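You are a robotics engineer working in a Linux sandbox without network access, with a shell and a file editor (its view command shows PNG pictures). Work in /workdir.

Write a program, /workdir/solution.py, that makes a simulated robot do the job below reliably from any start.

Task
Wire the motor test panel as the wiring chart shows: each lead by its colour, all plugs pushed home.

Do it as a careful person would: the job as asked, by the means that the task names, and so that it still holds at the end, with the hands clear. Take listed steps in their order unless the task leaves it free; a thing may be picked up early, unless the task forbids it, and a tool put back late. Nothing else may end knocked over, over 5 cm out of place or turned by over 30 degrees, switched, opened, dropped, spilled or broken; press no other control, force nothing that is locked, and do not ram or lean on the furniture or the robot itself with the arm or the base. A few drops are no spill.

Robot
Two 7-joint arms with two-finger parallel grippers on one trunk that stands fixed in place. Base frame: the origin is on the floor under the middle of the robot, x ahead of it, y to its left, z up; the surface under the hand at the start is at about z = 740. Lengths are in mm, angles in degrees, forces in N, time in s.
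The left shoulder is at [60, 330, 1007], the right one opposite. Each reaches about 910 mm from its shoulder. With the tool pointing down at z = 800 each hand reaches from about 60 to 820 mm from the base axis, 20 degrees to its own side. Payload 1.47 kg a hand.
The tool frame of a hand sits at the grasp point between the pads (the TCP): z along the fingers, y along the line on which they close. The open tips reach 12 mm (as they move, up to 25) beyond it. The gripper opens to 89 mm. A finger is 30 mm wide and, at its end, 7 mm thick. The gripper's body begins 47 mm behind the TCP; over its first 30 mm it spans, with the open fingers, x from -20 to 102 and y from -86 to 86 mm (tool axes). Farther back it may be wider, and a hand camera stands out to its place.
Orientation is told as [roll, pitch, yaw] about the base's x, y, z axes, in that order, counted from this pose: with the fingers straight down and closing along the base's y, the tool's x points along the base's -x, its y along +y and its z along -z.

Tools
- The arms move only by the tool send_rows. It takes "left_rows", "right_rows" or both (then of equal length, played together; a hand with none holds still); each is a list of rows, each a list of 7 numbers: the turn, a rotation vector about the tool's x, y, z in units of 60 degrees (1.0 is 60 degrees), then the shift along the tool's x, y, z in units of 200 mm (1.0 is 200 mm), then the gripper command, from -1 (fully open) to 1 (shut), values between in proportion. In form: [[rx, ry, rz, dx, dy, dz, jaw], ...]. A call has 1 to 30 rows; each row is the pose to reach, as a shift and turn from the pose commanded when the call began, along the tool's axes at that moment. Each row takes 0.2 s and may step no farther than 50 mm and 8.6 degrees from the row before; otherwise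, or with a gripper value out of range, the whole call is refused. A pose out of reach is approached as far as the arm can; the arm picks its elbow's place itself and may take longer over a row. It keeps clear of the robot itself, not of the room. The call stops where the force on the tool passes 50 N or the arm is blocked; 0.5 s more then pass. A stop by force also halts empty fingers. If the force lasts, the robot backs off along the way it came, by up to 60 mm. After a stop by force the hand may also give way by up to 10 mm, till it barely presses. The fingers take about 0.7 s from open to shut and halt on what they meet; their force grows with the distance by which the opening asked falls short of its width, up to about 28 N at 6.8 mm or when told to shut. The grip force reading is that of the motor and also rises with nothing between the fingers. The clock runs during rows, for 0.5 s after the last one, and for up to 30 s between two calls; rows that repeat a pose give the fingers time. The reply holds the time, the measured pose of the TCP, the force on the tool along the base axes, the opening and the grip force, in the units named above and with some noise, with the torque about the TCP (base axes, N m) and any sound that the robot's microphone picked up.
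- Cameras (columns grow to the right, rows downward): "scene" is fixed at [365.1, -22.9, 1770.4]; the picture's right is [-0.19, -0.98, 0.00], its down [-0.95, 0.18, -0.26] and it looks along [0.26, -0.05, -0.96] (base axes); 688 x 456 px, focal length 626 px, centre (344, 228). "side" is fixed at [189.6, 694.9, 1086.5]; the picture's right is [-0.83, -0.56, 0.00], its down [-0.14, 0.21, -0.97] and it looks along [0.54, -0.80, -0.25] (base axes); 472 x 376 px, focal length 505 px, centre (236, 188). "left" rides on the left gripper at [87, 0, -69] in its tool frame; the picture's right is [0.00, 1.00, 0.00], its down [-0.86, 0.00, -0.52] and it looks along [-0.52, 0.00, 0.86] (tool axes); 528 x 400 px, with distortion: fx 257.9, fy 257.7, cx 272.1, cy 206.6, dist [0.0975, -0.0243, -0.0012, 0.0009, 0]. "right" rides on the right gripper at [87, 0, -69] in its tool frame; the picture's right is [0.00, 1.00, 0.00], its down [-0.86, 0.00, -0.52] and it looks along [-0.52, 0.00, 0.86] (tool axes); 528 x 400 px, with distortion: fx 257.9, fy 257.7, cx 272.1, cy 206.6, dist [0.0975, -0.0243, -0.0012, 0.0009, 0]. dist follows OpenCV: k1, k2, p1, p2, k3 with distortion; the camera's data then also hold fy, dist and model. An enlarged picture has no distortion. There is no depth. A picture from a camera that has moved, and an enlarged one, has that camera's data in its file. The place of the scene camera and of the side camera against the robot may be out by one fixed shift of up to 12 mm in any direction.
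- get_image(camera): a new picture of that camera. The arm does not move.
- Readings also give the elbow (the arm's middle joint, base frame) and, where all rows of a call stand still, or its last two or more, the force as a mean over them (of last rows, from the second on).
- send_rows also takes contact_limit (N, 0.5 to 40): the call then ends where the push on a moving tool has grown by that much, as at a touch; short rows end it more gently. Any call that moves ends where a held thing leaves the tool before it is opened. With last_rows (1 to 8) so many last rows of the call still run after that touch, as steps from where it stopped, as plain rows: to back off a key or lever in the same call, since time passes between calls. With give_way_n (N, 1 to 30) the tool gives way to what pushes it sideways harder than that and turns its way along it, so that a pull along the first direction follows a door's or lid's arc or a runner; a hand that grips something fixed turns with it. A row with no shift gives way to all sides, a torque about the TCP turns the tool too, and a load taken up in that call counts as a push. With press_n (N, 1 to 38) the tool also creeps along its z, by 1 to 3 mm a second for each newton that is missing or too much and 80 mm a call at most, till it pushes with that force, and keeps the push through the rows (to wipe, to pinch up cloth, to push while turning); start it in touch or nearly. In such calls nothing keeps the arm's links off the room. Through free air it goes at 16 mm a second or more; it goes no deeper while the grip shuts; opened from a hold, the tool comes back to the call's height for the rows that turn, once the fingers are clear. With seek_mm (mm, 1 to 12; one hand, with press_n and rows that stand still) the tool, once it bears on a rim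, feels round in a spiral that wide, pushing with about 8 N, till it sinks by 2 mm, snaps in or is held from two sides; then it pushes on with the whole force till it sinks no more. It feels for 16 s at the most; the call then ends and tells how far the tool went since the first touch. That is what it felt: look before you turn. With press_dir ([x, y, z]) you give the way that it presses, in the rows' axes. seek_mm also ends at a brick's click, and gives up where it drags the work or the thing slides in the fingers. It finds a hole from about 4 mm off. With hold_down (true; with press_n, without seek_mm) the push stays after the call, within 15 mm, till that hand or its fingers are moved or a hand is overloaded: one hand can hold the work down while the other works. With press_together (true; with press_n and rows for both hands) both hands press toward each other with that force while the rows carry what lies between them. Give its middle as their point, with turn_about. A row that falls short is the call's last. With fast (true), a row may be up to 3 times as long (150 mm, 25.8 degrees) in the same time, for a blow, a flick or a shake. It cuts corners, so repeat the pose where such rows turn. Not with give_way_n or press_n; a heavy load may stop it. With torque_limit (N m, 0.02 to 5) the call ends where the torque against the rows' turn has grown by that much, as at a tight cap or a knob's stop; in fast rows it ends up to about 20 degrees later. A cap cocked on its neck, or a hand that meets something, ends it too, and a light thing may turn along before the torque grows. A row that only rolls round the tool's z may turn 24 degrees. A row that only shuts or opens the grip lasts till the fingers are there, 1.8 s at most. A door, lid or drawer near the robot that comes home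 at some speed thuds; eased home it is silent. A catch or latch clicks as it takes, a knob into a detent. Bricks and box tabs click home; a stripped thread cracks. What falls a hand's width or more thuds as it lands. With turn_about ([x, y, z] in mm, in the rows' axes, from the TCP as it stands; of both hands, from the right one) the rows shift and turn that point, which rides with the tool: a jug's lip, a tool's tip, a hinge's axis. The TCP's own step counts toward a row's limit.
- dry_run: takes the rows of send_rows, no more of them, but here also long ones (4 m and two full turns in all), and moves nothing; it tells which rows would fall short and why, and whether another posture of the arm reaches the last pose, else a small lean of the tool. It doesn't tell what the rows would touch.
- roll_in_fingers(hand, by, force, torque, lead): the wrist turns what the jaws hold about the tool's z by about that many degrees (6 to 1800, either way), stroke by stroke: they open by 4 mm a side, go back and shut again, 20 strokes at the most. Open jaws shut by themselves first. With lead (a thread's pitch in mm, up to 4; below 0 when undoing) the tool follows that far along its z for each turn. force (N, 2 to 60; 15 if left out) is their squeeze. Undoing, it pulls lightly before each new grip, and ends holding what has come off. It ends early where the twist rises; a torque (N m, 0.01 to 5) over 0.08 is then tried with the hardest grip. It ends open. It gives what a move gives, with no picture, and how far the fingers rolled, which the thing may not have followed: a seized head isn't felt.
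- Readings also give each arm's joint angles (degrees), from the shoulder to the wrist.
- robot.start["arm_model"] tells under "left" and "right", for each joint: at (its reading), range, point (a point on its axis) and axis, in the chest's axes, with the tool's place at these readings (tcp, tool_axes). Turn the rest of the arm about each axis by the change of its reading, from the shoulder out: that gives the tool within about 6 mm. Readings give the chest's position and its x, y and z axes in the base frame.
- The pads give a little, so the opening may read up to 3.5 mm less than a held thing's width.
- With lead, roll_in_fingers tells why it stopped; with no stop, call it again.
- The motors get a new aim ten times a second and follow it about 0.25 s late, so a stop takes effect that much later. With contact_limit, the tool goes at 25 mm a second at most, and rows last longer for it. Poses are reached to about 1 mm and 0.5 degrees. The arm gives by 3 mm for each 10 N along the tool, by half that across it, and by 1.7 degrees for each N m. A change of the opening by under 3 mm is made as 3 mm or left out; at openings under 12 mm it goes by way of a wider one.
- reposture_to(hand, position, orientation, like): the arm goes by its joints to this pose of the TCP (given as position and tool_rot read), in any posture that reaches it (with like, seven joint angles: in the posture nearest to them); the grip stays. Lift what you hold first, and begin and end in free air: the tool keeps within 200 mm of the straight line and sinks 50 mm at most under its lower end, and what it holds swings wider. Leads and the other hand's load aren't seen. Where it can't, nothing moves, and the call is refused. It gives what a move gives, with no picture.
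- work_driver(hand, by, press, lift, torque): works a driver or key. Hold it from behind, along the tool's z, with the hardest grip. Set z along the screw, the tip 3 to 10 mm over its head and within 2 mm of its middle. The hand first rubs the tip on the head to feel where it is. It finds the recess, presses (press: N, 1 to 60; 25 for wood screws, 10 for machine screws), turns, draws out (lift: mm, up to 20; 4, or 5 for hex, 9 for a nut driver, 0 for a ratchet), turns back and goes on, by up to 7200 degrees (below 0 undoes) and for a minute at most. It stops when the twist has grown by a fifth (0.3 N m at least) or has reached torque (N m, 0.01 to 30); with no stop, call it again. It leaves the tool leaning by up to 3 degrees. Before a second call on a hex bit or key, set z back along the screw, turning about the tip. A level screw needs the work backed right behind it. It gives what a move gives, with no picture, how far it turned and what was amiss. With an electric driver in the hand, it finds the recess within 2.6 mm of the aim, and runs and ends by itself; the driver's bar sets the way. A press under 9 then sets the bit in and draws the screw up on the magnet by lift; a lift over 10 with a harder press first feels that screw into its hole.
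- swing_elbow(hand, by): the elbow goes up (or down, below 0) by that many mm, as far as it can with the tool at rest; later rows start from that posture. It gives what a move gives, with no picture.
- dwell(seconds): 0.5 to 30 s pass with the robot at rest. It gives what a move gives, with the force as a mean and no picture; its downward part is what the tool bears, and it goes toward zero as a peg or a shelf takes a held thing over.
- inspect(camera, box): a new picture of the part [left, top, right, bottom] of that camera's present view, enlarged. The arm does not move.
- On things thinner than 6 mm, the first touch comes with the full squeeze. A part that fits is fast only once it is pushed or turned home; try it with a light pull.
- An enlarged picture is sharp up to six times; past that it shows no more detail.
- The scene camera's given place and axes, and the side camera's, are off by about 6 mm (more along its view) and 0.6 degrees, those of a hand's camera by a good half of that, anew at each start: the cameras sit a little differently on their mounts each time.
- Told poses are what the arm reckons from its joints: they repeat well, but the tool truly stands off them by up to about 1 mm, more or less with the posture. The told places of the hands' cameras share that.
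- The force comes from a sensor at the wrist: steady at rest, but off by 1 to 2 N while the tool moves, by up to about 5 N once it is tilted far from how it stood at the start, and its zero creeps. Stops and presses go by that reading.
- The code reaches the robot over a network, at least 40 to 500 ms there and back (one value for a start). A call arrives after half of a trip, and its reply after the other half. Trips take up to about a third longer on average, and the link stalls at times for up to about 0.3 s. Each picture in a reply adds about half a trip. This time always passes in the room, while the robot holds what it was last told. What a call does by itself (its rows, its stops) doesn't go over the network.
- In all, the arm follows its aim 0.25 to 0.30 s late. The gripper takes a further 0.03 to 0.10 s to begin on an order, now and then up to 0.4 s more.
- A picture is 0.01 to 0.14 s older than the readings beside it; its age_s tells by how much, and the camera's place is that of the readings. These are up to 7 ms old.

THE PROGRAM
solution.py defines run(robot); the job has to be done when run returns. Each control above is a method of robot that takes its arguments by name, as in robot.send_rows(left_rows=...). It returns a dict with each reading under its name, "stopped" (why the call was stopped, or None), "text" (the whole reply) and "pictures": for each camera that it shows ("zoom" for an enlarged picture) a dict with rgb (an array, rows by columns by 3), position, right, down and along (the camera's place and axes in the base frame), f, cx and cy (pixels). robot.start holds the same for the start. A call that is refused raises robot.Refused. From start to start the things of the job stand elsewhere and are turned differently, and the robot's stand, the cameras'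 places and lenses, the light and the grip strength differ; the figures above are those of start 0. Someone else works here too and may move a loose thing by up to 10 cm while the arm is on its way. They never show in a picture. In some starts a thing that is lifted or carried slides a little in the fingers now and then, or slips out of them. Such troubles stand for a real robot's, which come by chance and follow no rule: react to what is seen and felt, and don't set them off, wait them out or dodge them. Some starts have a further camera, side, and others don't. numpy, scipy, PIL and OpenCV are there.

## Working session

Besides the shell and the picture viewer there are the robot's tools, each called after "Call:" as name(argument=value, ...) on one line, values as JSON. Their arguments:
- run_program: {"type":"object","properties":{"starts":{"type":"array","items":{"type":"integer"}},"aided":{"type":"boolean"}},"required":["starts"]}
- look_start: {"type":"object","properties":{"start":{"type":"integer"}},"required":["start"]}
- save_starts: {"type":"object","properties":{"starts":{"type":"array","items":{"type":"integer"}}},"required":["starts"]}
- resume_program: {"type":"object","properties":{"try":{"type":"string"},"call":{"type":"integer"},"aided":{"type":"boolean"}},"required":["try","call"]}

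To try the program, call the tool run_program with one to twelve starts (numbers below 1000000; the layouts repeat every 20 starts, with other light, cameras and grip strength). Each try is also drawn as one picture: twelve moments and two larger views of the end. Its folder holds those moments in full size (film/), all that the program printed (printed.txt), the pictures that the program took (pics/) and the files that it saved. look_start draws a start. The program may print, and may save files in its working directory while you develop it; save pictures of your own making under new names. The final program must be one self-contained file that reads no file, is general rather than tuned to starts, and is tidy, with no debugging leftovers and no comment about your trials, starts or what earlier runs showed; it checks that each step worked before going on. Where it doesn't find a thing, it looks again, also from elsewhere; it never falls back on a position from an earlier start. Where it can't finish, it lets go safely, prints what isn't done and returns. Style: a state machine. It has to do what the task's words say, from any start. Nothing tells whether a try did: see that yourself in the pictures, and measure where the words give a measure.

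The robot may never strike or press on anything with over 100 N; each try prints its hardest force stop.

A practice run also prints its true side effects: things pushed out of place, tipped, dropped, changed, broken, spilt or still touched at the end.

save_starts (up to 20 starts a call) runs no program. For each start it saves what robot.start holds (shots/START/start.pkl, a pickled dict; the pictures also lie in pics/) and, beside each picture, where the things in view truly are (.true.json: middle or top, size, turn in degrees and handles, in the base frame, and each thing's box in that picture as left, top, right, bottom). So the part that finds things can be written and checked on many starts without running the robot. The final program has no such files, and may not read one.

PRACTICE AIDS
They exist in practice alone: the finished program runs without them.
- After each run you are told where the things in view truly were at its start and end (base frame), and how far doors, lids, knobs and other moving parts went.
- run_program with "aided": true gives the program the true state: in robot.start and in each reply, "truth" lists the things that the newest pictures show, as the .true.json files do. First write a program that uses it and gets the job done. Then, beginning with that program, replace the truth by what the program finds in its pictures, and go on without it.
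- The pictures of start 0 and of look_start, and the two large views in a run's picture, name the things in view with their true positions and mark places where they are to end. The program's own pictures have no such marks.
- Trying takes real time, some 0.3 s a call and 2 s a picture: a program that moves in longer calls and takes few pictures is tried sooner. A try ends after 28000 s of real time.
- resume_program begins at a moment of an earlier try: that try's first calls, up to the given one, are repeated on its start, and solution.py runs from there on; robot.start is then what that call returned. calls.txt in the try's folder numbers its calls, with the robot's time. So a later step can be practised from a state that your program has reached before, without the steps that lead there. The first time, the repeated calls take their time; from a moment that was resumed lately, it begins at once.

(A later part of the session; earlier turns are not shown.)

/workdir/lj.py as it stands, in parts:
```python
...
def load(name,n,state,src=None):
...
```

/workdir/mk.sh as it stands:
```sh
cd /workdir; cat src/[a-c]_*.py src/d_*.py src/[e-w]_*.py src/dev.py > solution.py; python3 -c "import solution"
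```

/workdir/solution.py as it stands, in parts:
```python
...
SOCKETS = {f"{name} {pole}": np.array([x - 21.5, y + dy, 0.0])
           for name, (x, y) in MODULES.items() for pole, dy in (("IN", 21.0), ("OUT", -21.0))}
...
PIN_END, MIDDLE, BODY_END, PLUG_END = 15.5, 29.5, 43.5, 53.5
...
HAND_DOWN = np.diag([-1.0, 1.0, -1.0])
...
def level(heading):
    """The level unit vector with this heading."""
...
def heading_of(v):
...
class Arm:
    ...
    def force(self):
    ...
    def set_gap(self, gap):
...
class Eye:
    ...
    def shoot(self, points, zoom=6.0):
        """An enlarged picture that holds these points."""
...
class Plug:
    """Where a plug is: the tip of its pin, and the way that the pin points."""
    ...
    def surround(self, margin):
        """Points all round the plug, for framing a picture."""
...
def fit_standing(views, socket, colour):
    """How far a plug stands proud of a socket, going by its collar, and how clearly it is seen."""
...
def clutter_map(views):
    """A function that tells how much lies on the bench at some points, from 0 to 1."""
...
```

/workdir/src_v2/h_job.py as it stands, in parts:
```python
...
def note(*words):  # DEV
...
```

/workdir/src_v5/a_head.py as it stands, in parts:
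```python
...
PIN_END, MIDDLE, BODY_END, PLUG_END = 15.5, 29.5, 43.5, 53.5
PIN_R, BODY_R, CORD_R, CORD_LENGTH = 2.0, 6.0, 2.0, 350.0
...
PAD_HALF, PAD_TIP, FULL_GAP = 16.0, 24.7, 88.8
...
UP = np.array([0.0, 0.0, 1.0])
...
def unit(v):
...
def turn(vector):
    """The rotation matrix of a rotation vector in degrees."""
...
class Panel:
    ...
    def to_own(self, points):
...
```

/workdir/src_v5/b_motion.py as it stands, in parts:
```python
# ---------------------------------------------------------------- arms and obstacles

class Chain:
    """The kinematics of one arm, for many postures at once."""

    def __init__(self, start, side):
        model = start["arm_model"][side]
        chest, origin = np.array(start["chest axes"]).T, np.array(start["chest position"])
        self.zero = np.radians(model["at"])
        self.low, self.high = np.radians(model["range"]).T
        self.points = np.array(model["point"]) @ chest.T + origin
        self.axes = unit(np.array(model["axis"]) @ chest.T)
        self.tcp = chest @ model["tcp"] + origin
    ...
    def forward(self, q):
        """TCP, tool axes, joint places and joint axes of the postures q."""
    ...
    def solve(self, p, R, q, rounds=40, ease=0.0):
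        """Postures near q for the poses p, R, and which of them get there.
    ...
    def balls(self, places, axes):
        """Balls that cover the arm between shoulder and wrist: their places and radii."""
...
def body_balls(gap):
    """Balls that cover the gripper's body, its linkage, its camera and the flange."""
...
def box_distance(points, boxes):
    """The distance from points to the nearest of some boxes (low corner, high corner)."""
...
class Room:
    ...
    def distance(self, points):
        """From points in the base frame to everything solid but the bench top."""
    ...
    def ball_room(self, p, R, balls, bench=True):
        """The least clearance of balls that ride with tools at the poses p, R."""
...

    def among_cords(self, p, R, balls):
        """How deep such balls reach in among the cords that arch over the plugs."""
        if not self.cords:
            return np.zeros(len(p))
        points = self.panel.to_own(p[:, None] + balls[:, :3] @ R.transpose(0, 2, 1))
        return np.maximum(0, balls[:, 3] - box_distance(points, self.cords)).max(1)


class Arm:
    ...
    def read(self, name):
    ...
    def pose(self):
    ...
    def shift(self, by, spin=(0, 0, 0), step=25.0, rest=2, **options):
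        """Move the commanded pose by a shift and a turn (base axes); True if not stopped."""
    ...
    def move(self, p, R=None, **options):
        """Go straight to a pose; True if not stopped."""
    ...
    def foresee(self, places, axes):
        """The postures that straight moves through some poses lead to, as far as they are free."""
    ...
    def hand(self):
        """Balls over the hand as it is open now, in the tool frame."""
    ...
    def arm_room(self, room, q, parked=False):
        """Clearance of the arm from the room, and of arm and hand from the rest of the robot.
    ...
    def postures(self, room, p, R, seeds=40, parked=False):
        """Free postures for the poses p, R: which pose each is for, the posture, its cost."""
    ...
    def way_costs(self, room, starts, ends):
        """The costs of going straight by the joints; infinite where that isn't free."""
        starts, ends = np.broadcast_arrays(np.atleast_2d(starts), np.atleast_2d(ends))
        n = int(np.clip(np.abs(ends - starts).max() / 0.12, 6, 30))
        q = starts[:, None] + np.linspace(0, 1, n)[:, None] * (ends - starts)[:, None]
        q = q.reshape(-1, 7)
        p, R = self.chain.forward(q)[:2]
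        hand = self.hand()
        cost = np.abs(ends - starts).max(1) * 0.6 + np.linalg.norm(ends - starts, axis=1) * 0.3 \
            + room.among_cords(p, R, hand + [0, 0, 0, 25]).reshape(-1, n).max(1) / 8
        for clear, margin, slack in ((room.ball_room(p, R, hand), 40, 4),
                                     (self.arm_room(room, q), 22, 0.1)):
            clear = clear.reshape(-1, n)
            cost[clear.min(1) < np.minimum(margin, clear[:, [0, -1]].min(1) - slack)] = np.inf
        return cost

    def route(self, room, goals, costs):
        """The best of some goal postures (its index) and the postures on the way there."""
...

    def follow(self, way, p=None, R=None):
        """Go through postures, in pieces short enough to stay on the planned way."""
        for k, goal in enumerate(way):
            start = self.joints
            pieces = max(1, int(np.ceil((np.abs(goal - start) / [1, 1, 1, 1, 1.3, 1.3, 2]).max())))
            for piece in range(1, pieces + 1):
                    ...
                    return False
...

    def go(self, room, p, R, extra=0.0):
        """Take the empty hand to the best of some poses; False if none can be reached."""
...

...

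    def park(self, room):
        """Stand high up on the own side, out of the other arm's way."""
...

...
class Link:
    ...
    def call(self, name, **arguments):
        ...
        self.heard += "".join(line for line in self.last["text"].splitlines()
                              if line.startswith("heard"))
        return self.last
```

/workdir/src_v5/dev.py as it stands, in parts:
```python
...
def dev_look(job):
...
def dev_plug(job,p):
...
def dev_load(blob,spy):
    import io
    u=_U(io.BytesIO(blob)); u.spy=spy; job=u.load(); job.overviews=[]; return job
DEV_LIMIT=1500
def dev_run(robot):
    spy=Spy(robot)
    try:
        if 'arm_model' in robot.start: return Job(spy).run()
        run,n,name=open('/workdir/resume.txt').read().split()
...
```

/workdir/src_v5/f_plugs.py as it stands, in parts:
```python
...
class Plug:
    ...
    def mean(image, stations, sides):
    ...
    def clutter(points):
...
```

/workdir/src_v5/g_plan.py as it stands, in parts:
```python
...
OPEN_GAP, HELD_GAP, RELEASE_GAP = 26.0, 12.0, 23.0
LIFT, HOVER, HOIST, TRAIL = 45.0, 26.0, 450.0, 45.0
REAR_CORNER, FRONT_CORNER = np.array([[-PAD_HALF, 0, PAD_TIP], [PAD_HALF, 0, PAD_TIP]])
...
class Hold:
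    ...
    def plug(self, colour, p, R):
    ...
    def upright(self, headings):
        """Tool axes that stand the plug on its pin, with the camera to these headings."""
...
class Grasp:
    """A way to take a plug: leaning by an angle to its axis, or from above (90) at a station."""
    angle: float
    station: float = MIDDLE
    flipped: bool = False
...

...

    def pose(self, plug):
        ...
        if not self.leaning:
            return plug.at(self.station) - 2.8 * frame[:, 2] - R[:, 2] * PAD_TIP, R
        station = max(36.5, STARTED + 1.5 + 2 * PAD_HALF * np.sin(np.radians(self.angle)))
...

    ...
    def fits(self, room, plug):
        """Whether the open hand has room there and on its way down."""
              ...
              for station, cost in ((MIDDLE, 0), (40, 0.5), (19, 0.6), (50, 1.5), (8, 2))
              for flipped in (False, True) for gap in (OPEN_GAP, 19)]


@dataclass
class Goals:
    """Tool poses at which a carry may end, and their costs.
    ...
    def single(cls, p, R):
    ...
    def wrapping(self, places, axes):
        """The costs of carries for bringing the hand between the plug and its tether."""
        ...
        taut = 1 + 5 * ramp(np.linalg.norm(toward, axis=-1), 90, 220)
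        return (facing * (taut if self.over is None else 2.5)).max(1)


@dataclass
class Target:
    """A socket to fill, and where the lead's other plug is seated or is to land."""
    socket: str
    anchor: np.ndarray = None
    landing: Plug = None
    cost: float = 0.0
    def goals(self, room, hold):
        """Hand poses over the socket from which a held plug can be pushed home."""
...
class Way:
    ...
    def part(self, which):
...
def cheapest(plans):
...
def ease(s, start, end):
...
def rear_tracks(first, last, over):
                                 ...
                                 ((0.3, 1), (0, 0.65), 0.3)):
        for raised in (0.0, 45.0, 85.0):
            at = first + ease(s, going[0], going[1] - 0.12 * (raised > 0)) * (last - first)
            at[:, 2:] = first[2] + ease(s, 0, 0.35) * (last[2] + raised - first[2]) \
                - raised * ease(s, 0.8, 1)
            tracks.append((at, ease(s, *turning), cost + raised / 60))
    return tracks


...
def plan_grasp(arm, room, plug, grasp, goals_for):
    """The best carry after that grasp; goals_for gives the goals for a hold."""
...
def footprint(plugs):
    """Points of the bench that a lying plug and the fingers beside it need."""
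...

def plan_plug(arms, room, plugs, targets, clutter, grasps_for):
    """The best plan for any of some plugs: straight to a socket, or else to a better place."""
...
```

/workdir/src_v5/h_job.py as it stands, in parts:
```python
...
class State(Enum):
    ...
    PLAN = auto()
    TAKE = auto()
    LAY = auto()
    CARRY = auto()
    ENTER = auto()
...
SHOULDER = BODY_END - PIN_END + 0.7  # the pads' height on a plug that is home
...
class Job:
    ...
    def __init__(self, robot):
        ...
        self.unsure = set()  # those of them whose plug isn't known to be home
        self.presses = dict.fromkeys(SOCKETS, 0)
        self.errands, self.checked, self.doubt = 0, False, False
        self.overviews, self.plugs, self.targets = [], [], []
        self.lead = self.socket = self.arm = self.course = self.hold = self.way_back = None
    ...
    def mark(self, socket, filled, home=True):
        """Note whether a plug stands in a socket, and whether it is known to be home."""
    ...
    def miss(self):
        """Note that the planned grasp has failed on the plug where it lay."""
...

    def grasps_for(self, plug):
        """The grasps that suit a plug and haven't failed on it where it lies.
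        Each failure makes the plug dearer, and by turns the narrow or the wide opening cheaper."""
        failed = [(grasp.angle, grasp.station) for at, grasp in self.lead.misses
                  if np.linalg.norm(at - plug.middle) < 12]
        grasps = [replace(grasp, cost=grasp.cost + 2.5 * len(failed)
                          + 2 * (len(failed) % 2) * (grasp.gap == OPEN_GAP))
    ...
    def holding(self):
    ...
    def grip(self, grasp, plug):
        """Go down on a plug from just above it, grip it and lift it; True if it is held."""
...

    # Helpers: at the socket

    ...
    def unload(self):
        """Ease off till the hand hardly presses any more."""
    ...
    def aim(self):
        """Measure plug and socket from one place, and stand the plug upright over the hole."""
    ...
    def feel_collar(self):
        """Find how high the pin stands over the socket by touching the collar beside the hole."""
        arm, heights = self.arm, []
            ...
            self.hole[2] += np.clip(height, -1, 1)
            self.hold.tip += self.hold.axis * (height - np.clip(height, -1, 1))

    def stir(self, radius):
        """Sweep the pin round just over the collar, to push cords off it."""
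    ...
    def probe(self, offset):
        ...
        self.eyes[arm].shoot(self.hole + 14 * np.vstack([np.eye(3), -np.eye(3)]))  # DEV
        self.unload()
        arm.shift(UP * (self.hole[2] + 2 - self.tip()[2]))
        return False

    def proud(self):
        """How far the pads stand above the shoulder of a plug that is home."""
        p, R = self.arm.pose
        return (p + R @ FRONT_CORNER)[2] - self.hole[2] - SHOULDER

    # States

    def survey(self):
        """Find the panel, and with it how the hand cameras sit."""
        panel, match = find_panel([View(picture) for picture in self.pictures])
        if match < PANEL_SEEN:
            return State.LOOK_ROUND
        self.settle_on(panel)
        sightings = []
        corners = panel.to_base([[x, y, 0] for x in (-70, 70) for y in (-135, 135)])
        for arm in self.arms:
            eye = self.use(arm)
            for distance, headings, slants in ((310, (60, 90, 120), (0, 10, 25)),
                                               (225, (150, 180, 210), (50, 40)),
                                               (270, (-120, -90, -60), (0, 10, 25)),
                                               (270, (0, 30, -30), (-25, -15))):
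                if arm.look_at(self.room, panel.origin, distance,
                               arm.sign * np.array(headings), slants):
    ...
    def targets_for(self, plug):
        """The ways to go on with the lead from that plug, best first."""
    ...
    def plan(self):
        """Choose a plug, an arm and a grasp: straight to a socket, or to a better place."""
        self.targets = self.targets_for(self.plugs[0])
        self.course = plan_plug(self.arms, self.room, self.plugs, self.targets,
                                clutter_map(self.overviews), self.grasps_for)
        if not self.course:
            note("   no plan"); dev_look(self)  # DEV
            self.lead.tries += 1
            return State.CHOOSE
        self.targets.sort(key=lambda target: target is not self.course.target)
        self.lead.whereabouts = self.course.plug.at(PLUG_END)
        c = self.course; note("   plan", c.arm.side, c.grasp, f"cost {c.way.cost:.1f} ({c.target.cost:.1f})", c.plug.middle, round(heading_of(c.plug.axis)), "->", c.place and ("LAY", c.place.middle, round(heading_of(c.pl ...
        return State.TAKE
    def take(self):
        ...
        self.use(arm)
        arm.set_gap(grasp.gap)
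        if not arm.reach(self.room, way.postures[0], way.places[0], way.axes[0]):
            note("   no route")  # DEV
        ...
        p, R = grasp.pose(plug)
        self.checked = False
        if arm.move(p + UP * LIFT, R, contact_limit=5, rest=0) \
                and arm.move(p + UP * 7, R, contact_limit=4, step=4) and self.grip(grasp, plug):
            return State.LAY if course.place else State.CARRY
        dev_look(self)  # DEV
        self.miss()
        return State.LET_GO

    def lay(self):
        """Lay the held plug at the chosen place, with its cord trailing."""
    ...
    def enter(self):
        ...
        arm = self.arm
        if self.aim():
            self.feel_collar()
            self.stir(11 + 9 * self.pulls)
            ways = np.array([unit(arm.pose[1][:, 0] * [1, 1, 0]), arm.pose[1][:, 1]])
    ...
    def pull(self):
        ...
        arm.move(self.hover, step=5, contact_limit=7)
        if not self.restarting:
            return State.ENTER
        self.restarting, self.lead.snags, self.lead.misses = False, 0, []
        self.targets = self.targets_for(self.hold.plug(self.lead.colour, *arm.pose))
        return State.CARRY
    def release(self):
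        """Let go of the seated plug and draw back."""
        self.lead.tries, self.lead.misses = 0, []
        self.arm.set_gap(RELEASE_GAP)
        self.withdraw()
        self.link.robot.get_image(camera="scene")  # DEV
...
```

```bash
cd /workdir && python3 - <<'EOF'
import re
def sub(path, old, new, count=1):
    s=open(path).read()
    assert s.count(old)>=1, (path, old[:60])
    assert count!=1 or s.count(old)==1, (path, 'many', old[:60])
    open(path,'w').write(s.replace(old,new))
B='src/b_motion.py'
sub(B,'''# ---------------------------------------------------------------- arms and obstacles
''','''# ---------------------------------------------------------------- arms and obstacles

# How far the cords' arches stand out from the plugs' own room: most of them, and all.
LOW_ARCHES, HIGH_ARCHES = 30.0, 75.0

# The stages of drawing a hand back, each with its choices, the best first: how far along the
# fingers, how far up, and what share of the turn that brings the fingers upright.
WITHDRAWAL = [[(25, 0, 0), (14, 4, 0), (0, 15, 0)],
              [(45, 70, 0.3), (45, 70, 0), (25, 70, 0.5), (0, 80, 0.5), (60, 30, 0), (0, 80, 0)],
              [(20, 80, 1), (50, 60, 0.6), (0, 90, 1), (80, 30, 0.3), (90, 10, 0), (0, 90, 0)]]

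''')
sub(B,'''    def among_cords(self, p, R, balls):
        """How deep such balls reach in among the cords that arch over the plugs."""
        if not self.cords:
            return np.zeros(len(p))
        points = self.panel.to_own(p[:, None] + balls[:, :3] @ R.transpose(0, 2, 1))
        return np.maximum(0, balls[:, 3] - box_distance(points, self.cords)).max(1)
''','''    def among_cords(self, p, R, balls, arches=0.0):
        """How deep such balls reach in among the cords that arch over the plugs."""
        if not self.cords:
            return np.zeros(len(p))
        points = self.panel.to_own(p[:, None] + balls[:, :3] @ R.transpose(0, 2, 1))
        return np.maximum(0, balls[:, 3] + arches - box_distance(points, self.cords)).max(1)

    def over_cords(self, p, R, balls):
        """The nearest places, up and back from the poses p, R, that are clear of all cords."""
        p, way = p.copy(), unit(UP - R[..., 2])
        for _ in range(3):
            depth = self.among_cords(p, R, balls, HIGH_ARCHES)
            p += way * np.where(depth > 0, depth + 10, 0)[:, None]
        return p
''')
sub(B,'''            + room.among_cords(p, R, hand + [0, 0, 0, 25]).reshape(-1, n).max(1) / 8''',
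      '''            + room.among_cords(p, R, hand, HIGH_ARCHES).reshape(-1, n).max(1) / 10''')
s=open(B).read()
a=s.index('    def go(self, room, p, R, extra=0.0):'); b=s.index('    def park(self, room):')
s=s[:a]+'''    def arrive(self, room, q, costs, p, R):
        """Take the empty hand to the best of the postures q, at the poses p, R; True if it does.

        It moves fast only over the cords, and feels its way among them."""
        here, axes = (part[None] for part in self.pose)
        if room.among_cords(here, axes, self.hand(), HIGH_ARCHES)[0] > 10:
            if not self.move(room.over_cords(here, axes, self.hand())[0], contact_limit=4):
                self.withdraw()
        high = room.over_cords(p, R, self.hand())
        above, clear = self.chain.solve(high, R, q, 8)
        clear &= self.arm_room(room, above) > 25
        above[~clear], high[~clear] = q[~clear], p[~clear]
        k, way = self.route(room, above, costs + 4 * ~clear)
        if not way:
            return False
        if self.follow(way, high[k], R[k]) and (np.allclose(high[k], p[k])
                                                or self.move(p[k], R[k], contact_limit=5)):
            return True
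        note("   arrive failed", self.link.last["stopped"], self.force, self.pose[0] - p[k])  # DEV
        if self.link.last["stopped"]:
            self.withdraw()
        return False

    def go(self, room, p, R, extra=0.0):
        """Take the empty hand to the best of some poses; False if none can be reached."""
        p, R = np.reshape(p, (-1, 3)), np.reshape(R, (-1, 3, 3))
        extra = np.broadcast_to(extra, len(p))
        free = np.flatnonzero(room.ball_room(p, R, self.hand()) > 25)
        for _ in range(3 if len(free) else 0):
            which, q, cost = self.postures(room, p[free], R[free], max(12, 120 // len(free)))
            if not len(q):
                return False
            which = free[which]
            if self.arrive(room, q, cost + extra[which], p[which], R[which]):
                return True
        return False

    def reach(self, room, q, p=None, R=None):
        """Take the empty hand to a posture (at the pose p, R, if given); False if it can't."""
        p, R = self.chain.forward(q)[:2] if p is None else (p[None], R[None])
        return any(self.arrive(room, q[None], np.zeros(1), p, R) for _ in range(2))

    def withdraw(self):
        """Draw the open hand back, up and upright, so that no cord stays hanging on it."""
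        for choices in WITHDRAWAL:
            p, R = self.pose
            lean = np.cross(R[:, 2], -UP)
            righting = unit(lean + 1e-9) * np.degrees(np.arctan2(np.linalg.norm(lean), -R[2, 2]))
            for back, up, share in choices:
                goal, axes = p - back * R[:, 2] + up * UP, turn(share * righting) @ R
                if self.room.ball_room(goal[None], axes[None], body_balls(self.gap))[0] > 3 \\
                        and len(self.foresee([goal], [axes])):
                    self.sidle_to(goal, axes)
                    break
            else:  # DEV
                note("   withdraw: no stage", WITHDRAWAL.index(choices))  # DEV

    def sidle_to(self, p, R):
        """Go slowly to a pose, sidling out from under cords that catch on the hand."""
        for side in (0, 0, 20, -40, 60, -80):
            if side:
                self.shift(side * R[:, 1] - 15 * R[:, 2] * [1, 1, 0], step=5, contact_limit=4)
            if self.move(p, R, step=5, contact_limit=4.5) or not self.link.last["stopped"]:
                return
            note("   withdraw snag", self.force, self.pose[0] - p); self.link.robot.get_image(camera="scene"); self.link.robot.get_image(camera=self.side)  # DEV

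'''+s[b:]
s=s.replace('''    def follow(self, way, p=None, R=None):
        """Go through postures, in pieces short enough to stay on the planned way."""''','''    def follow(self, way, p, R):
        """Go through postures to the pose p, R, in pieces short enough to stay on the way."""''')
s=s.replace('''                              if line.startswith("heard"))
        return self.last
''','''                              if line.startswith("heard"))
        return self.last

    def has_heard(self, sound):
        """Whether a sound has come since it was last asked for."""
        came, self.heard = sound in self.heard, self.heard.replace(sound, "")
        return came
''')
open(B,'w').write(s)

G='src/g_plan.py'
sub(G,'''    """A way to take a plug: leaning by an angle to its axis, or from above (90) at a station."""''',
'''    """A way to take a plug: leaning by an angle to its axis, or from above (90) at a station.

    With no gap, the shut finger tips are only set on the plug."""''')
sub(G,'''            return plug.at(self.station) - 2.8 * frame[:, 2] - R[:, 2] * PAD_TIP, R''',
'''            height = -2.8 if self.gap else BODY_R
            return plug.at(self.station) + height * frame[:, 2] - R[:, 2] * PAD_TIP, R''')
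sub(G,'''              for flipped in (False, True) for gap in (OPEN_GAP, 19)]
''','''              for flipped in (False, True) for gap in (OPEN_GAP, 19)]
DRAGGING = [Grasp(90, flipped=flipped, gap=0) for flipped in (False, True)]
''')
sub(G,'''        for raised in (0.0, 45.0, 85.0):
            at = first + ease(s, going[0], going[1] - 0.12 * (raised > 0)) * (last - first)''',
'''        for raised in (0.0, 50.0, 100.0):
            at = first + ease(s, going[0], min(going[1], 0.82 if raised else 1)) * (last - first)''')
sub(G,'''            tracks.append((at, ease(s, *turning), cost + raised / 60))''','''            tracks.append((at, ease(s, *turning), cost + raised / 80))''')
sub(G,'''        return (facing * (taut if self.over is None else 2.5)).max(1)
''','''        return (facing * (taut if self.over is None else 2.5)).max(1)

    def stretching(self, rears):
        """The costs of carries for drawing the cord tighter than it lay."""
        if self.tether is None or self.over is not None:
            return 0.0
        span = np.linalg.norm(rears - self.tether, axis=-1)
        return np.maximum(0, span.max(1) - np.maximum(span[:, 0], CORD_LENGTH - 95)) / 10
''')
sub(G,'''    costs = costs + (cords[:, :-1].max(1) + cords.mean(1)) / 18 + np.maximum(0, 20 - clear) / 10 \\
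        + goals.wrapping(places, axes)
''','''    tips = places + axes @ hold.tip
    raking = room.among_cords(p, R, hold.balls()[:1], LOW_ARCHES).reshape(len(places), -1) \\
        * np.linalg.norm(np.diff(tips[:, ::2, :2], axis=1), axis=-1)
    costs = costs + (cords[:, :-1].max(1) + cords.mean(1)) / 18 + raking.sum(1) / 1500 \\
        + np.maximum(0, 20 - clear) / 10 + goals.wrapping(places, axes) \\
        + goals.stretching(tips - PLUG_END * axes @ hold.axis)
''')
s=open(G).read()
s=s.replace('''def plan_plug(arms, room''','''def plan_dragging(arms, room, plug, clutter):
    """A plan that draws a plug along its axis to where it has more room, or None."""
    plans, way = [], unit(plug.axis * [1, 1, 0])
    for by, cost in ((65, 0), (40, 1), (-65, 1.5), (-40, 2)):
        place = replace(plug, tip=plug.tip + by * way)
        if room.distance(place.at([0, PLUG_END]) + 3 * UP).min() < 2:
            continue
        cost += 4 * clutter(footprint([place])).mean()
        for grasp in DRAGGING:
            if grasp.fits(room, plug) and grasp.fits(room, place):
                p, R = grasp.pose(place)
                plan = cheapest(plan_grasp(arm, room, plug, replace(grasp, cost=cost),
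                                           lambda hold: Goals.single(p + UP * LIFT, R))
                                for arm in arms)
                plans.append(plan and replace(plan, place=place))
    return cheapest(plans)


def plan_plug(arms, room''')
open(G,'w').write(s)
EOF
grep -n "withdraw\|heard\|pulls" src/h_job.py
```

```text
65:        self.pulls, self.restarting = 0, False
289:    def withdraw(self):
303:                note("   withdraw snag", arm.force, arm.pose[0] - goal); dev_look(self)  # DEV
461:        if not self.checked and (self.doubt or "pop" in self.link.heard or not leads + pressable):
580:        self.socket, self.hover, self.pulls = target.socket, arm.pose[0], 0
588:            self.stir(11 + 9 * self.pulls)
638:        if self.proud() > 1.8 and self.pulls < 3:
648:        self.pulls += 1
659:        self.link.heard = ""
675:        self.withdraw()
698:        self.withdraw()
703:        popped = "pop" in self.link.heard
704:        self.checked, self.doubt, self.link.heard = True, False, ""
723:        self.hole, self.way_back, self.pulls = self.panel.socket(self.socket), None, 0
741:                    self.withdraw()
```

```bash
cd /workdir && python3 - <<'EOF'
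def sub(path, old, new, count=1):
    s=open(path).read()
    assert s.count(old)>=1, (path, old[:60])
    assert count!=1 or s.count(old)==1, (path, 'many', old[:60])
    open(path,'w').write(s.replace(old,new))
H='src/h_job.py'
sub('src/g_plan.py','DRAGGING = [Grasp(90, flipped=flipped, gap=0) for flipped in (False, True)]','DRAGGING = [Grasp(90, 32, flipped, gap=0) for flipped in (False, True)]')
s=open(H).read()
a=s.index('    def withdraw(self):'); b=s.index('    # Helpers: at the socket')
s=s[:a]+s[b:]
s=s.replace('self.withdraw()','self.arm.withdraw()')
open(H,'w').write(s)
sub(H,'''    TAKE = auto()
    LAY''','''    TAKE = auto()
    DRAG = auto()
    LAY''')
sub(H,'''        self.presses = dict.fromkeys(SOCKETS, 0)
        self.errands, self.checked, self.doubt = 0, False, False
''','''        self.snapped = set()  # those in which a plug was heard to snap home
        self.presses = dict.fromkeys(SOCKETS, 0)
        self.errands, self.checked, self.doubt, self.popped = 0, False, False, False
''')
sub(H,'''    def grasps_for(self, plug):''','''    def misses_near(self, plug, reach):
        return [grasp for at, grasp in self.lead.misses if np.linalg.norm(at - plug.middle) < reach]

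    def grasps_for(self, plug):''')
sub(H,'''        failed = [(grasp.angle, grasp.station) for at, grasp in self.lead.misses
                  if np.linalg.norm(at - plug.middle) < 12]
''','''        failed = [(grasp.angle, grasp.station) for grasp in self.misses_near(plug, 12)]
''')
sub(H,'''        if not self.checked and (self.doubt or "pop" in self.link.heard or not leads + pressable):''',
'''        self.popped |= self.link.has_heard("pop")
        if not self.checked and (self.doubt or self.popped or not leads + pressable):''')
sub(H,'''        """Choose a plug, an arm and a grasp: straight to a socket, or to a better place."""
        self.targets = self.targets_for(self.plugs[0])
        self.course = plan_plug(self.arms, self.room, self.plugs, self.targets,
                                clutter_map(self.overviews), self.grasps_for)
''','''        """Choose a plug, an arm and a grasp: straight to a socket, or to a better place."""
        clutter, self.targets = clutter_map(self.overviews), self.targets_for(self.plugs[0])
        self.course = plan_plug(self.arms, self.room, self.plugs, self.targets, clutter,
                                self.grasps_for)
        plug = self.course.plug if self.course else self.plugs[self.lead.tries % len(self.plugs)]
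        if not self.course or len(self.misses_near(plug, 30)) % 3 == 2:
            self.course = plan_dragging(self.arms, self.room, plug, clutter) or self.course
''')
sub(H,'''        c = self.course; note("   plan", c.arm.side, c.grasp, f"cost {c.way.cost:.1f} ({c.target.cost:.1f})", c.plug.middle, round(heading_of(c.plug.axis)), "->", c.place and ("LAY", c.place.middle, round(heading_of(c.place.axis))), c.target.socket, c.target.landing and (c.target.landing.middle, round(heading_of(c.target.landing.axis))))  # DEV''',
'''        c = self.course; t = c.target or Target("DRAG"); note("   plan", c.arm.side, c.grasp, f"cost {c.way.cost:.1f} ({t.cost:.1f})", c.plug.middle, round(heading_of(c.plug.axis)), "->", c.place and ("LAY", c.place.middle, round(heading_of(c.place.axis))), t.socket, t.landing and (t.landing.middle, round(heading_of(t.landing.axis))))  # DEV''')
sub(H,'''        arm.set_gap(grasp.gap)
        if not arm.reach''','''        arm.set_gap(grasp.gap or OPEN_GAP)
        if not arm.reach''')
sub(H,'''        self.checked = False
        if arm.move(p + UP * LIFT, R, contact_limit=5, rest=0) \\
                and arm.move(p + UP * 7, R, contact_limit=4, step=4) and self.grip(grasp, plug):
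            return State.LAY if course.place else State.CARRY
        dev_look(self)  # DEV
        self.miss()
        return State.LET_GO
''','''        self.checked, self.pulls = False, 0
        if not grasp.gap:
            arm.set_gap(0)
        if arm.move(p + UP * LIFT, R, contact_limit=5, rest=0) \\
                and arm.move(p + UP * 7, R, contact_limit=4, step=4):
            if not grasp.gap:
                return State.DRAG
            if self.grip(grasp, plug):
                return State.LAY if course.place else State.CARRY
        dev_look(self)  # DEV
        self.miss()
        return State.LET_GO

    def drag(self):
        """Press the shut finger tips on the plug and draw it to where it has more room."""
        arm, course = self.arm, self.course
        self.miss()
        if not arm.shift(-UP * 11, step=1.2, contact_limit=3.5):
            note("   drag from", arm.force, arm.pose[0]); dev_look(self)  # DEV
            arm.shift(course.place.tip - course.plug.tip, step=4, contact_limit=8)
            note("   drag to", arm.force, arm.pose[0], self.link.last["stopped"]); dev_look(self)  # DEV
        arm.shift(UP * 20, step=5)
        return State.LET_GO
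''')
sub(H,'''        self.socket, self.hover, self.pulls = target.socket, arm.pose[0], 0
''','''        self.socket, self.hover = target.socket, arm.pose[0]
''')
sub(H,'''        """Find how high the pin stands over the socket by touching the collar beside the hole."""''',
'''        """Find how high the pin stands by touching the collar beside the hole; True if felt."""''')
sub(H,'''            self.hold.tip += self.hold.axis * (height - np.clip(height, -1, 1))
''','''            self.hold.tip += self.hold.axis * (height - np.clip(height, -1, 1))
        return bool(heights)
''')
sub(H,'''        if self.aim():
            self.feel_collar()
            self.stir''','''        self.snapped.discard(self.socket)
        self.link.has_heard("snap")
        if self.aim() and self.feel_collar():
            self.stir''')
sub(H,'''        self.unload()
        note(f"   seat: pressed {proud:.1f} F {force} eased {self.proud():.1f} gap {arm.gap}")  # DEV
        if self.proud() > 1.8 and self.pulls < 3:
            self.eyes[arm].shoot(self.hole + 22 * np.vstack([np.eye(3), -np.eye(3)]))  # DEV
            self.body_grip += UP * (self.hole[2] - PIN_END + min(self.proud(), 8))
            return State.PULL
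        self.mark(self.socket, True, home=force[2] > 20 and abs(self.proud() + 0.5) < 2.3)
        return State.RELEASE
''','''        self.unload()
        note(f"   seat: pressed {proud:.1f} F {force} eased {self.proud():.1f} gap {arm.gap}")  # DEV
        if self.link.has_heard("snap"):
            self.snapped.add(self.socket)
        proud = self.see_proud()
        home = self.socket in self.snapped and force[2] > 20 and proud < 1.8
        if not home and self.pulls < 3:
            self.body_grip += UP * (self.hole[2] - PIN_END + np.clip(proud, 0, 8))
            return State.PULL
        self.mark(self.socket, True, home)
        return State.RELEASE
''')
sub(H,'''        return (p + R @ FRONT_CORNER)[2] - self.hole[2] - SHOULDER
''','''        return (p + R @ FRONT_CORNER)[2] - self.hole[2] - SHOULDER

    def see_proud(self):
        """Open the fingers and see how proud the plug stands; failing that, go by the pads."""
        felt, plug = self.proud(), Plug(self.lead.colour, self.hole - UP * PIN_END, -UP)
        self.arm.set_gap(RELEASE_GAP)
        view = self.eyes[self.arm].shoot(plug.surround(12)[1:] - [0, 0, 20] * np.eye(6)[5:].T)
        seen, match = fit_standing([view], self.hole, plug.colour)
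        note(f"   proud felt {felt:.1f} seen {seen:.1f} match {match:.2f} snapped {self.socket in self.snapped}", dev_plug(self, plug))  # DEV
        return max(felt, seen - 1) if match > 0.3 else felt

    def lift_clear(self):
        """Lift the plug high and aside and bring it back, so that the cords fall anew."""
        arm, high = self.arm, self.hover + UP * 100
        for place in (high, high + 60 * level(self.random.uniform(0, 360)), high):
            if self.room.ball_room(place[None], arm.pose[1][None], arm.hand())[0] > 10:
                arm.move(place, step=5, contact_limit=3.5)
        arm.move(self.hover, step=5, contact_limit=7)
''')
sub(H,'''        view = self.eyes[self.arm].shoot(plug.surround(12)[1:] - [0, 0, 20] * np.eye(6)[5:].T)
''','''        view = self.eyes[self.arm].shoot(plug.surround(8))
''')
sub(H,'''        self.link.heard = ""
        if not self.holding():''','''        self.link.has_heard("pop")
        if not self.holding():''')
sub(H,'''        if not self.restarting:
            return State.ENTER
''','''        if not self.restarting:
            self.lift_clear()
            return State.ENTER
''')
sub(H,'''        self.lead.tries, self.lead.misses = 0, []
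        self.arm.set_gap(RELEASE_GAP)
''','''        self.lead.tries, self.lead.misses = 0, []
''')
sub(H,'''        popped = "pop" in self.link.heard
        self.checked, self.doubt, self.link.heard = True, False, ""
''','''        popped, self.checked, self.doubt, self.popped = self.popped, True, False, False
''')
sub(H,'''        self.pulls += 1
        self.mark(self.socket, False)
        arm.set_gap(RELEASE_GAP)
''','''        self.pulls += 1
        self.mark(self.socket, False)
''')
sub(H,'"""Let go of the seated plug and draw back."""','"""Draw the open hand back from the seated plug."""')
sub('src/dev.py','''job=u.load(); job.overviews=[]; return job''','''job=u.load(); job.overviews=[]
    job.__dict__.setdefault('snapped',set(job.filled)); job.__dict__.setdefault('popped',False)
    return job''')
EOF
sh mk.sh && cat > k9.py <<'EOF'
import lj,re,glob,os,collections,time
cnt=collections.Counter()
for name in sorted(os.path.basename(p) for p in glob.glob('runs/020_*')+glob.glob('runs/019_*')):
    ns=[(int(x),s) for x,s in re.findall(r'#(\d+) (RELEASE|LET_GO)',open(f'runs/{name}/notes.txt').read())]
    for n,st in ns:
        m,job=lj.load(name,n,st,'solution.py'); globals().update({k:v for k,v in m.__dict__.items() if not k.startswith('__')})
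        arm=job.arm; last=dict(job.link.last); job.link.last=last; side=arm.side; last[side+'_finger_gap']=23.
        picks=[]; p0=arm.pose[0]
        for choices in WITHDRAWAL:
            p,R=arm.pose
            lean = np.cross(R[:, 2], -UP)
            righting = unit(lean + 1e-9) * np.degrees(np.arctan2(np.linalg.norm(lean), -R[2, 2]))
            for i,(back,up,share) in enumerate(choices):
                goal, axes = p - back * R[:, 2] + up * UP, turn(share * righting) @ R
                f=arm.foresee([goal],[axes])
                if arm.room.ball_room(goal[None], axes[None], body_balls(arm.gap))[0] > 3 and len(f):
                    last[side+'_position']=goal; last[side+'_tool_rot']=Rotation.from_matrix(axes@HAND_DOWN).as_euler('xyz',degrees=True); last[side+'_joint angles']=np.degrees(f[0]); picks.append(i); break
            else: picks.append(None)
        cnt[st,tuple(picks)]+=1
        p,R=arm.pose
        if None in picks or p[2]-p0[2]<150: print(name,n,st,side,job.socket,picks,p0,p-p0,np.degrees(np.arccos(-R[2,2])).round())
for k,v in sorted(cnt.items(),key=str): print(k,v)
EOF
time python3 k9.py
```

```text
019_start0 506 RELEASE right METER IN [0, 0, None] [ 689.  -105.6  844.6] [ 10.2 -38.8 127.3] 25.0
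019_start4 515 RELEASE right LAMP OUT [0, 0, None] [638.1  -6.4 843. ] [-21.5  34.1 127.2] 25.0
019_start7 353 RELEASE left SUPPLY IN [0, 0, None] [690.1  98.4 843.9] [ 11.5  48.1 119.6] 31.0
019_start7 507 RELEASE left METER IN [0, 0, None] [687.7  -3.4 842.9] [-28.7 -28.8 127. ] 25.0
019_start7 795 RELEASE right MOTOR IN [0, 1, None] [576.8 137.5 840.1] [-55.4 -15.  110. ] 55.0
020_start10 498 RELEASE right LAMP OUT [0, 0, None] [588.6  93.  841.7] [-28.4  28.9 127.1] 25.0
020_start13 687 RELEASE right LAMP IN [0, 0, None] [585.5 136.6 843.4] [-35.   19.4 127.4] 24.0
020_start14 490 RELEASE right LAMP OUT [0, 0, None] [634.5  47.3 843.4] [-34.8  34.8 119.8] 31.0
020_start3 481 RELEASE right LAMP OUT [0, 0, None] [590.5  90.5 843.8] [-28.5  28.7 127.1] 25.0
020_start5 708 RELEASE right LAMP IN [0, 0, None] [585.6 136.5 843. ] [-35.2  20.1 127.1] 25.0
020_start8 505 RELEASE right LAMP OUT [0, 0, None] [587.4  95.1 843.6] [-28.1  29.  127.2] 25.0
020_start8 660 RELEASE right LAMP IN [0, 0, None] [586.9 135.5 843.8] [-34.3  19.9 127.7] 24.0
020_start9 110 RELEASE right SUPPLY OUT [0, 0, None] [637.1   1.7 844. ] [-19.9  34.9 127.3] 25.0
('LET_GO', (0, 0, 0)) 38
('LET_GO', (0, 0, 1)) 1
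('LET_GO', (0, 0, 2)) 1
('LET_GO', (0, 0, 3)) 1
('LET_GO', (0, 2, 2)) 1
('LET_GO', (0, 4, 1)) 1
('RELEASE', (0, 0, 0)) 119
('RELEASE', (0, 0, 1)) 6
('RELEASE', (0, 0, 2)) 1
('RELEASE', (0, 0, 3)) 5
('RELEASE', (0, 0, 4)) 3
('RELEASE', (0, 0, None)) 12
('RELEASE', (0, 1, None)) 1
('RELEASE', (0, 2, 0)) 3
('RELEASE', (0, 2, 1)) 1
('RELEASE', (0, 2, 4)) 3
('RELEASE', (0, 3, 3)) 1
real	0m19.573s
user	0m19.468s
sys	0m0.236s
```

```bash
cd /workdir && python3 - <<'EOF'
def sub(path, old, new, count=1):
    s=open(path).read()
    assert s.count(old)>=1, (path, old[:60])
    assert count!=1 or s.count(old)==1, (path, 'many', old[:60])
    open(path,'w').write(s.replace(old,new))
B='src/b_motion.py'
s=open(B).read()
a=s.index('# The stages of drawing'); b=s.index('class Chain')
s=s[:a]+'''# The stages of drawing a hand back, each with its choices, the best first: how far along the
# fingers, up and toward the shoulder, and what share of the turn that brings the fingers upright.
WITHDRAWAL = [[(25, 0, 0, 0), (14, 4, 0, 0), (0, 15, 0, 0)],
              [(45, 70, 0, 0.3), (45, 70, 0, 0), (25, 70, 0, 0.5), (0, 80, 0, 0.5),
               (60, 30, 0, 0), (0, 80, 0, 0)],
              [(20, 80, 0, 1), (50, 60, 0, 0.6), (0, 90, 0, 1), (0, 90, 60, 0.6), (0, 80, 90, 0),
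               (80, 30, 0, 0.3), (0, 90, 0, 0)]]


'''+s[b:]
open(B,'w').write(s)
sub(B,'''            for back, up, share in choices:
                goal, axes = p - back * R[:, 2] + up * UP, turn(share * righting) @ R
''','''            ways = np.array([-R[:, 2], UP, unit((self.chain.points[0] - p) * [1, 1, 0])])
            for *lengths, share in choices:
                goal, axes = p + lengths @ ways, turn(share * righting) @ R
''')
sub('k9.py','''            for i,(back,up,share) in enumerate(choices):
                goal, axes = p - back * R[:, 2] + up * UP, turn(share * righting) @ R''','''            ways = np.array([-R[:, 2], UP, unit((arm.chain.points[0] - p) * [1, 1, 0])])
            for i,(*lengths,share) in enumerate(choices):
                goal, axes = p + lengths @ ways, turn(share * righting) @ R''')
EOF
sh mk.sh && python3 k9.py; cat p2.py; cat runs/020_start1/calls.txt | sed -n '915,945p' | cut -c1-150
```

```text
('LET_GO', (0, 0, 0)) 38
('LET_GO', (0, 0, 1)) 1
('LET_GO', (0, 0, 2)) 1
('LET_GO', (0, 0, 5)) 1
('LET_GO', (0, 2, 2)) 1
('LET_GO', (0, 4, 1)) 1
('RELEASE', (0, 0, 0)) 119
('RELEASE', (0, 0, 1)) 6
('RELEASE', (0, 0, 2)) 1
('RELEASE', (0, 0, 3)) 19
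('RELEASE', (0, 0, 4)) 1
('RELEASE', (0, 1, 4)) 1
('RELEASE', (0, 2, 0)) 3
('RELEASE', (0, 2, 1)) 1
('RELEASE', (0, 2, 3)) 3
('RELEASE', (0, 3, 3)) 1
exec(open('p1.py').read().split("if __name__")[0])
def homes(arms,panel):
    room=Room(panel)
    for a in arms: a.chain.wall=panel.to_base([0,RIGHT_WALL,0])[1]
    for a in arms:
        spot=a.chain.points[0]+[240,0,90]; spot[1]=max(spot[1]+a.sign*30,a.chain.wall+170)
        w,q,c=a.postures(room,np.tile(spot,(3,1)),tool_axes(-a.sign*np.array([45.,90,135]),0)); k,way=a.route(room,q,c); a.home=q[k]
        a.link.last[a.side+'_joint angles']=np.degrees(q[k])
    return [np.degrees(a.home).round() for a in arms]
def desc(pl):
    if not pl: return 'NONE'
    s=f'{pl.arm.side[0]} a{pl.grasp.angle} c{pl.way.cost:.1f}({pl.target.cost:.1f}) {pl.target.socket}'
    if pl.place: return s+f' LAY {pl.place.middle[:2].round()} h{heading_of(pl.place.axis):.0f}'
    return s+f' lean {heading_of(pl.way.axes[-1][:,0]):.0f}'+(f' land {heading_of(pl.target.landing.axis):.0f}' if pl.target.landing else '')
if __name__=='__main__':
  for k in map(int,sys.argv[1:]):
    arms,panel,T=setup(k); print('start',k,panel.pose,homes(arms,panel)); filled=[]
    cl=lambda g:np.zeros(g.shape[:-1])
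    for c,socks in WIRING.items():
        room=Room(panel,filled); plugs=[]
        for t in [t for t in T if t['name'].startswith(c)][:2]:
            a=level(t['yaw']-90); plugs.append(Plug(c,np.array(t['centre'])+a*26.5,a))
        if not plugs: continue
        t0=time.time(); tg=hoist_targets(arms,room,plugs[0],cl); t1=time.time()
        s=f'  {c:6} {plugs[0].middle[:2].round()} h{heading_of(plugs[0].axis):4.0f} ({t1-t0:.0f}s) '
        pl=plan_plug(arms,room,plugs,tg+[Target(n,cost=12) for n in socks],cl,lambda p:LEANING+FROM_ABOVE)
        s+=desc(pl)+f' ({time.time()-t1:.0f}s)'
        if pl and pl.target.landing:
            f=pl.target.socket; o=[n for n in socks if n!=f][0]
            s+=' | '+desc(plan_plug(arms,Room(panel,filled+[f]),[landed(pl.target.landing)],[Target(o,panel.socket(f))],cl,lambda p:LEANING+FROM_ABOVE))
        print(s,flush=True); filled+=socks
915 1545.7 s send_rows
916 1548.0 s send_rows
917 1554.0 s send_rows
918 1554.1 s get_image
919 1556.1 s reposture_to
920 1557.8 s send_rows
921 1558.0 s inspect
922 1558.2 s inspect
923 1558.4 s inspect
924 1558.7 s inspect
925 1559.3 s inspect
926 1559.7 s inspect
927 1567.4 s send_rows
928 1569.2 s reposture_to
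929 1569.3 s inspect
930 1571.9 s send_rows
931 1572.2 s inspect
932 1574.8 s send_rows
933 1575.9 s send_rows
934 1579.0 s send_rows
935 1580.6 s send_rows
936 1581.8 s send_rows
937 1582.0 s get_image
938 1582.2 s get_image
939 1582.5 s get_image
940 1583.7 s send_rows
941 1587.8 s send_rows
942 1589.5 s reposture_to
943 1591.2 s send_rows
944 1591.3 s inspect
945 1591.6 s inspect
```

```bash
cd /workdir && sed -i "s/if 'arm_model' in robot.start: return Job(spy).run()/if robot.start['time']<5: return Job(spy).run()/" src/dev.py && sh mk.sh && grep -n "#96[0-9] " runs/020_start1/notes.txt && echo "020_start1 964 CHOOSE" > resume.txt
```

```text
373:-- 1613s #961 LET_GO green [2725]
374:-- 1622s #964 CHOOSE green [2731]
375:-- 1622s #964 FIND green [2731]
```

Call:
resume_program(try="020_start1", call=964, aided=true)

```text
start 1: the program ran to its end; ended at 2944 s after 537 calls; force stops 0; side effects: none; picture: runs/021_start1/film.png
truly, at the start (base frame, mm): red lead middle [462.0, -313.0, 743.0]; red plug middle [368.0, -245.0, 746.0], turned -114.0 degrees; red plug middle [353.0, -286.0, 746.0], turned -115.0 degrees; yellow lead middle [462.0, 75.0, 747.0]; yellow plug middle [398.0, 59.0, 746.0], turned -118.0 degrees; yellow plug middle [378.0, 21.0, 746.0], turned -118.0 degrees; blue lead middle [667.0, -254.0, 743.0]; blue plug middle [552.0, -257.0, 746.0], turned -78.0 degrees; blue plug middle [562.0, -299.0, 746.0], turned -77.0 degrees; green lead middle [539.0, -320.0, 744.0]; green plug middle [428.0, -345.0, 746.0], turned -65.0 degrees; green plug middle [447.0, -391.0, 746.0], turned -58.0 degrees; black lead middle [528.0, 115.0, 743.0]; black plug middle [429.0, 172.0, 746.0], turned -109.0 degrees; black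 plug middle [415.0, 131.0, 746.0], turned -109.0 degrees; red scrap tray middle [562.0, 405.0, 755.0], turned -90.0 degrees
truly, at the end (base frame, mm): red lead middle [535.0, -49.0, 814.0]; red plug middle [490.0, -109.0, 796.0], turned -65.0 degrees; red plug middle [590.0, -101.0, 796.0], turned 40.0 degrees; yellow lead middle [541.0, -29.0, 828.0]; yellow plug middle [590.0, 35.0, 796.0], turned -113.0 degrees; yellow plug middle [490.0, -151.0, 796.0], turned 157.0 degrees; blue lead middle [568.0, -66.0, 823.0]; blue plug middle [590.0, -7.0, 796.0], turned -158.0 degrees; blue plug middle [590.0, -153.0, 796.0], turned 38.0 degrees; green lead middle [362.0, -223.0, 746.0]; green plug middle [383.0, -332.0, 746.0], turned -179.0 degrees; green plug middle [402.0, -323.0, 747.0], turned -162.0 degrees; black lead middle [516.0, -114.0, 825.0]; black plug middle [490.0, -51.0, 796.0], turned 162.0 degrees; black plug middle [590.0, -59.0, 796.0], turned -134.0 degrees; melted brown coupler middle [472.0, 430.0, 747.0], turned -90.0 degrees
too many calls
```

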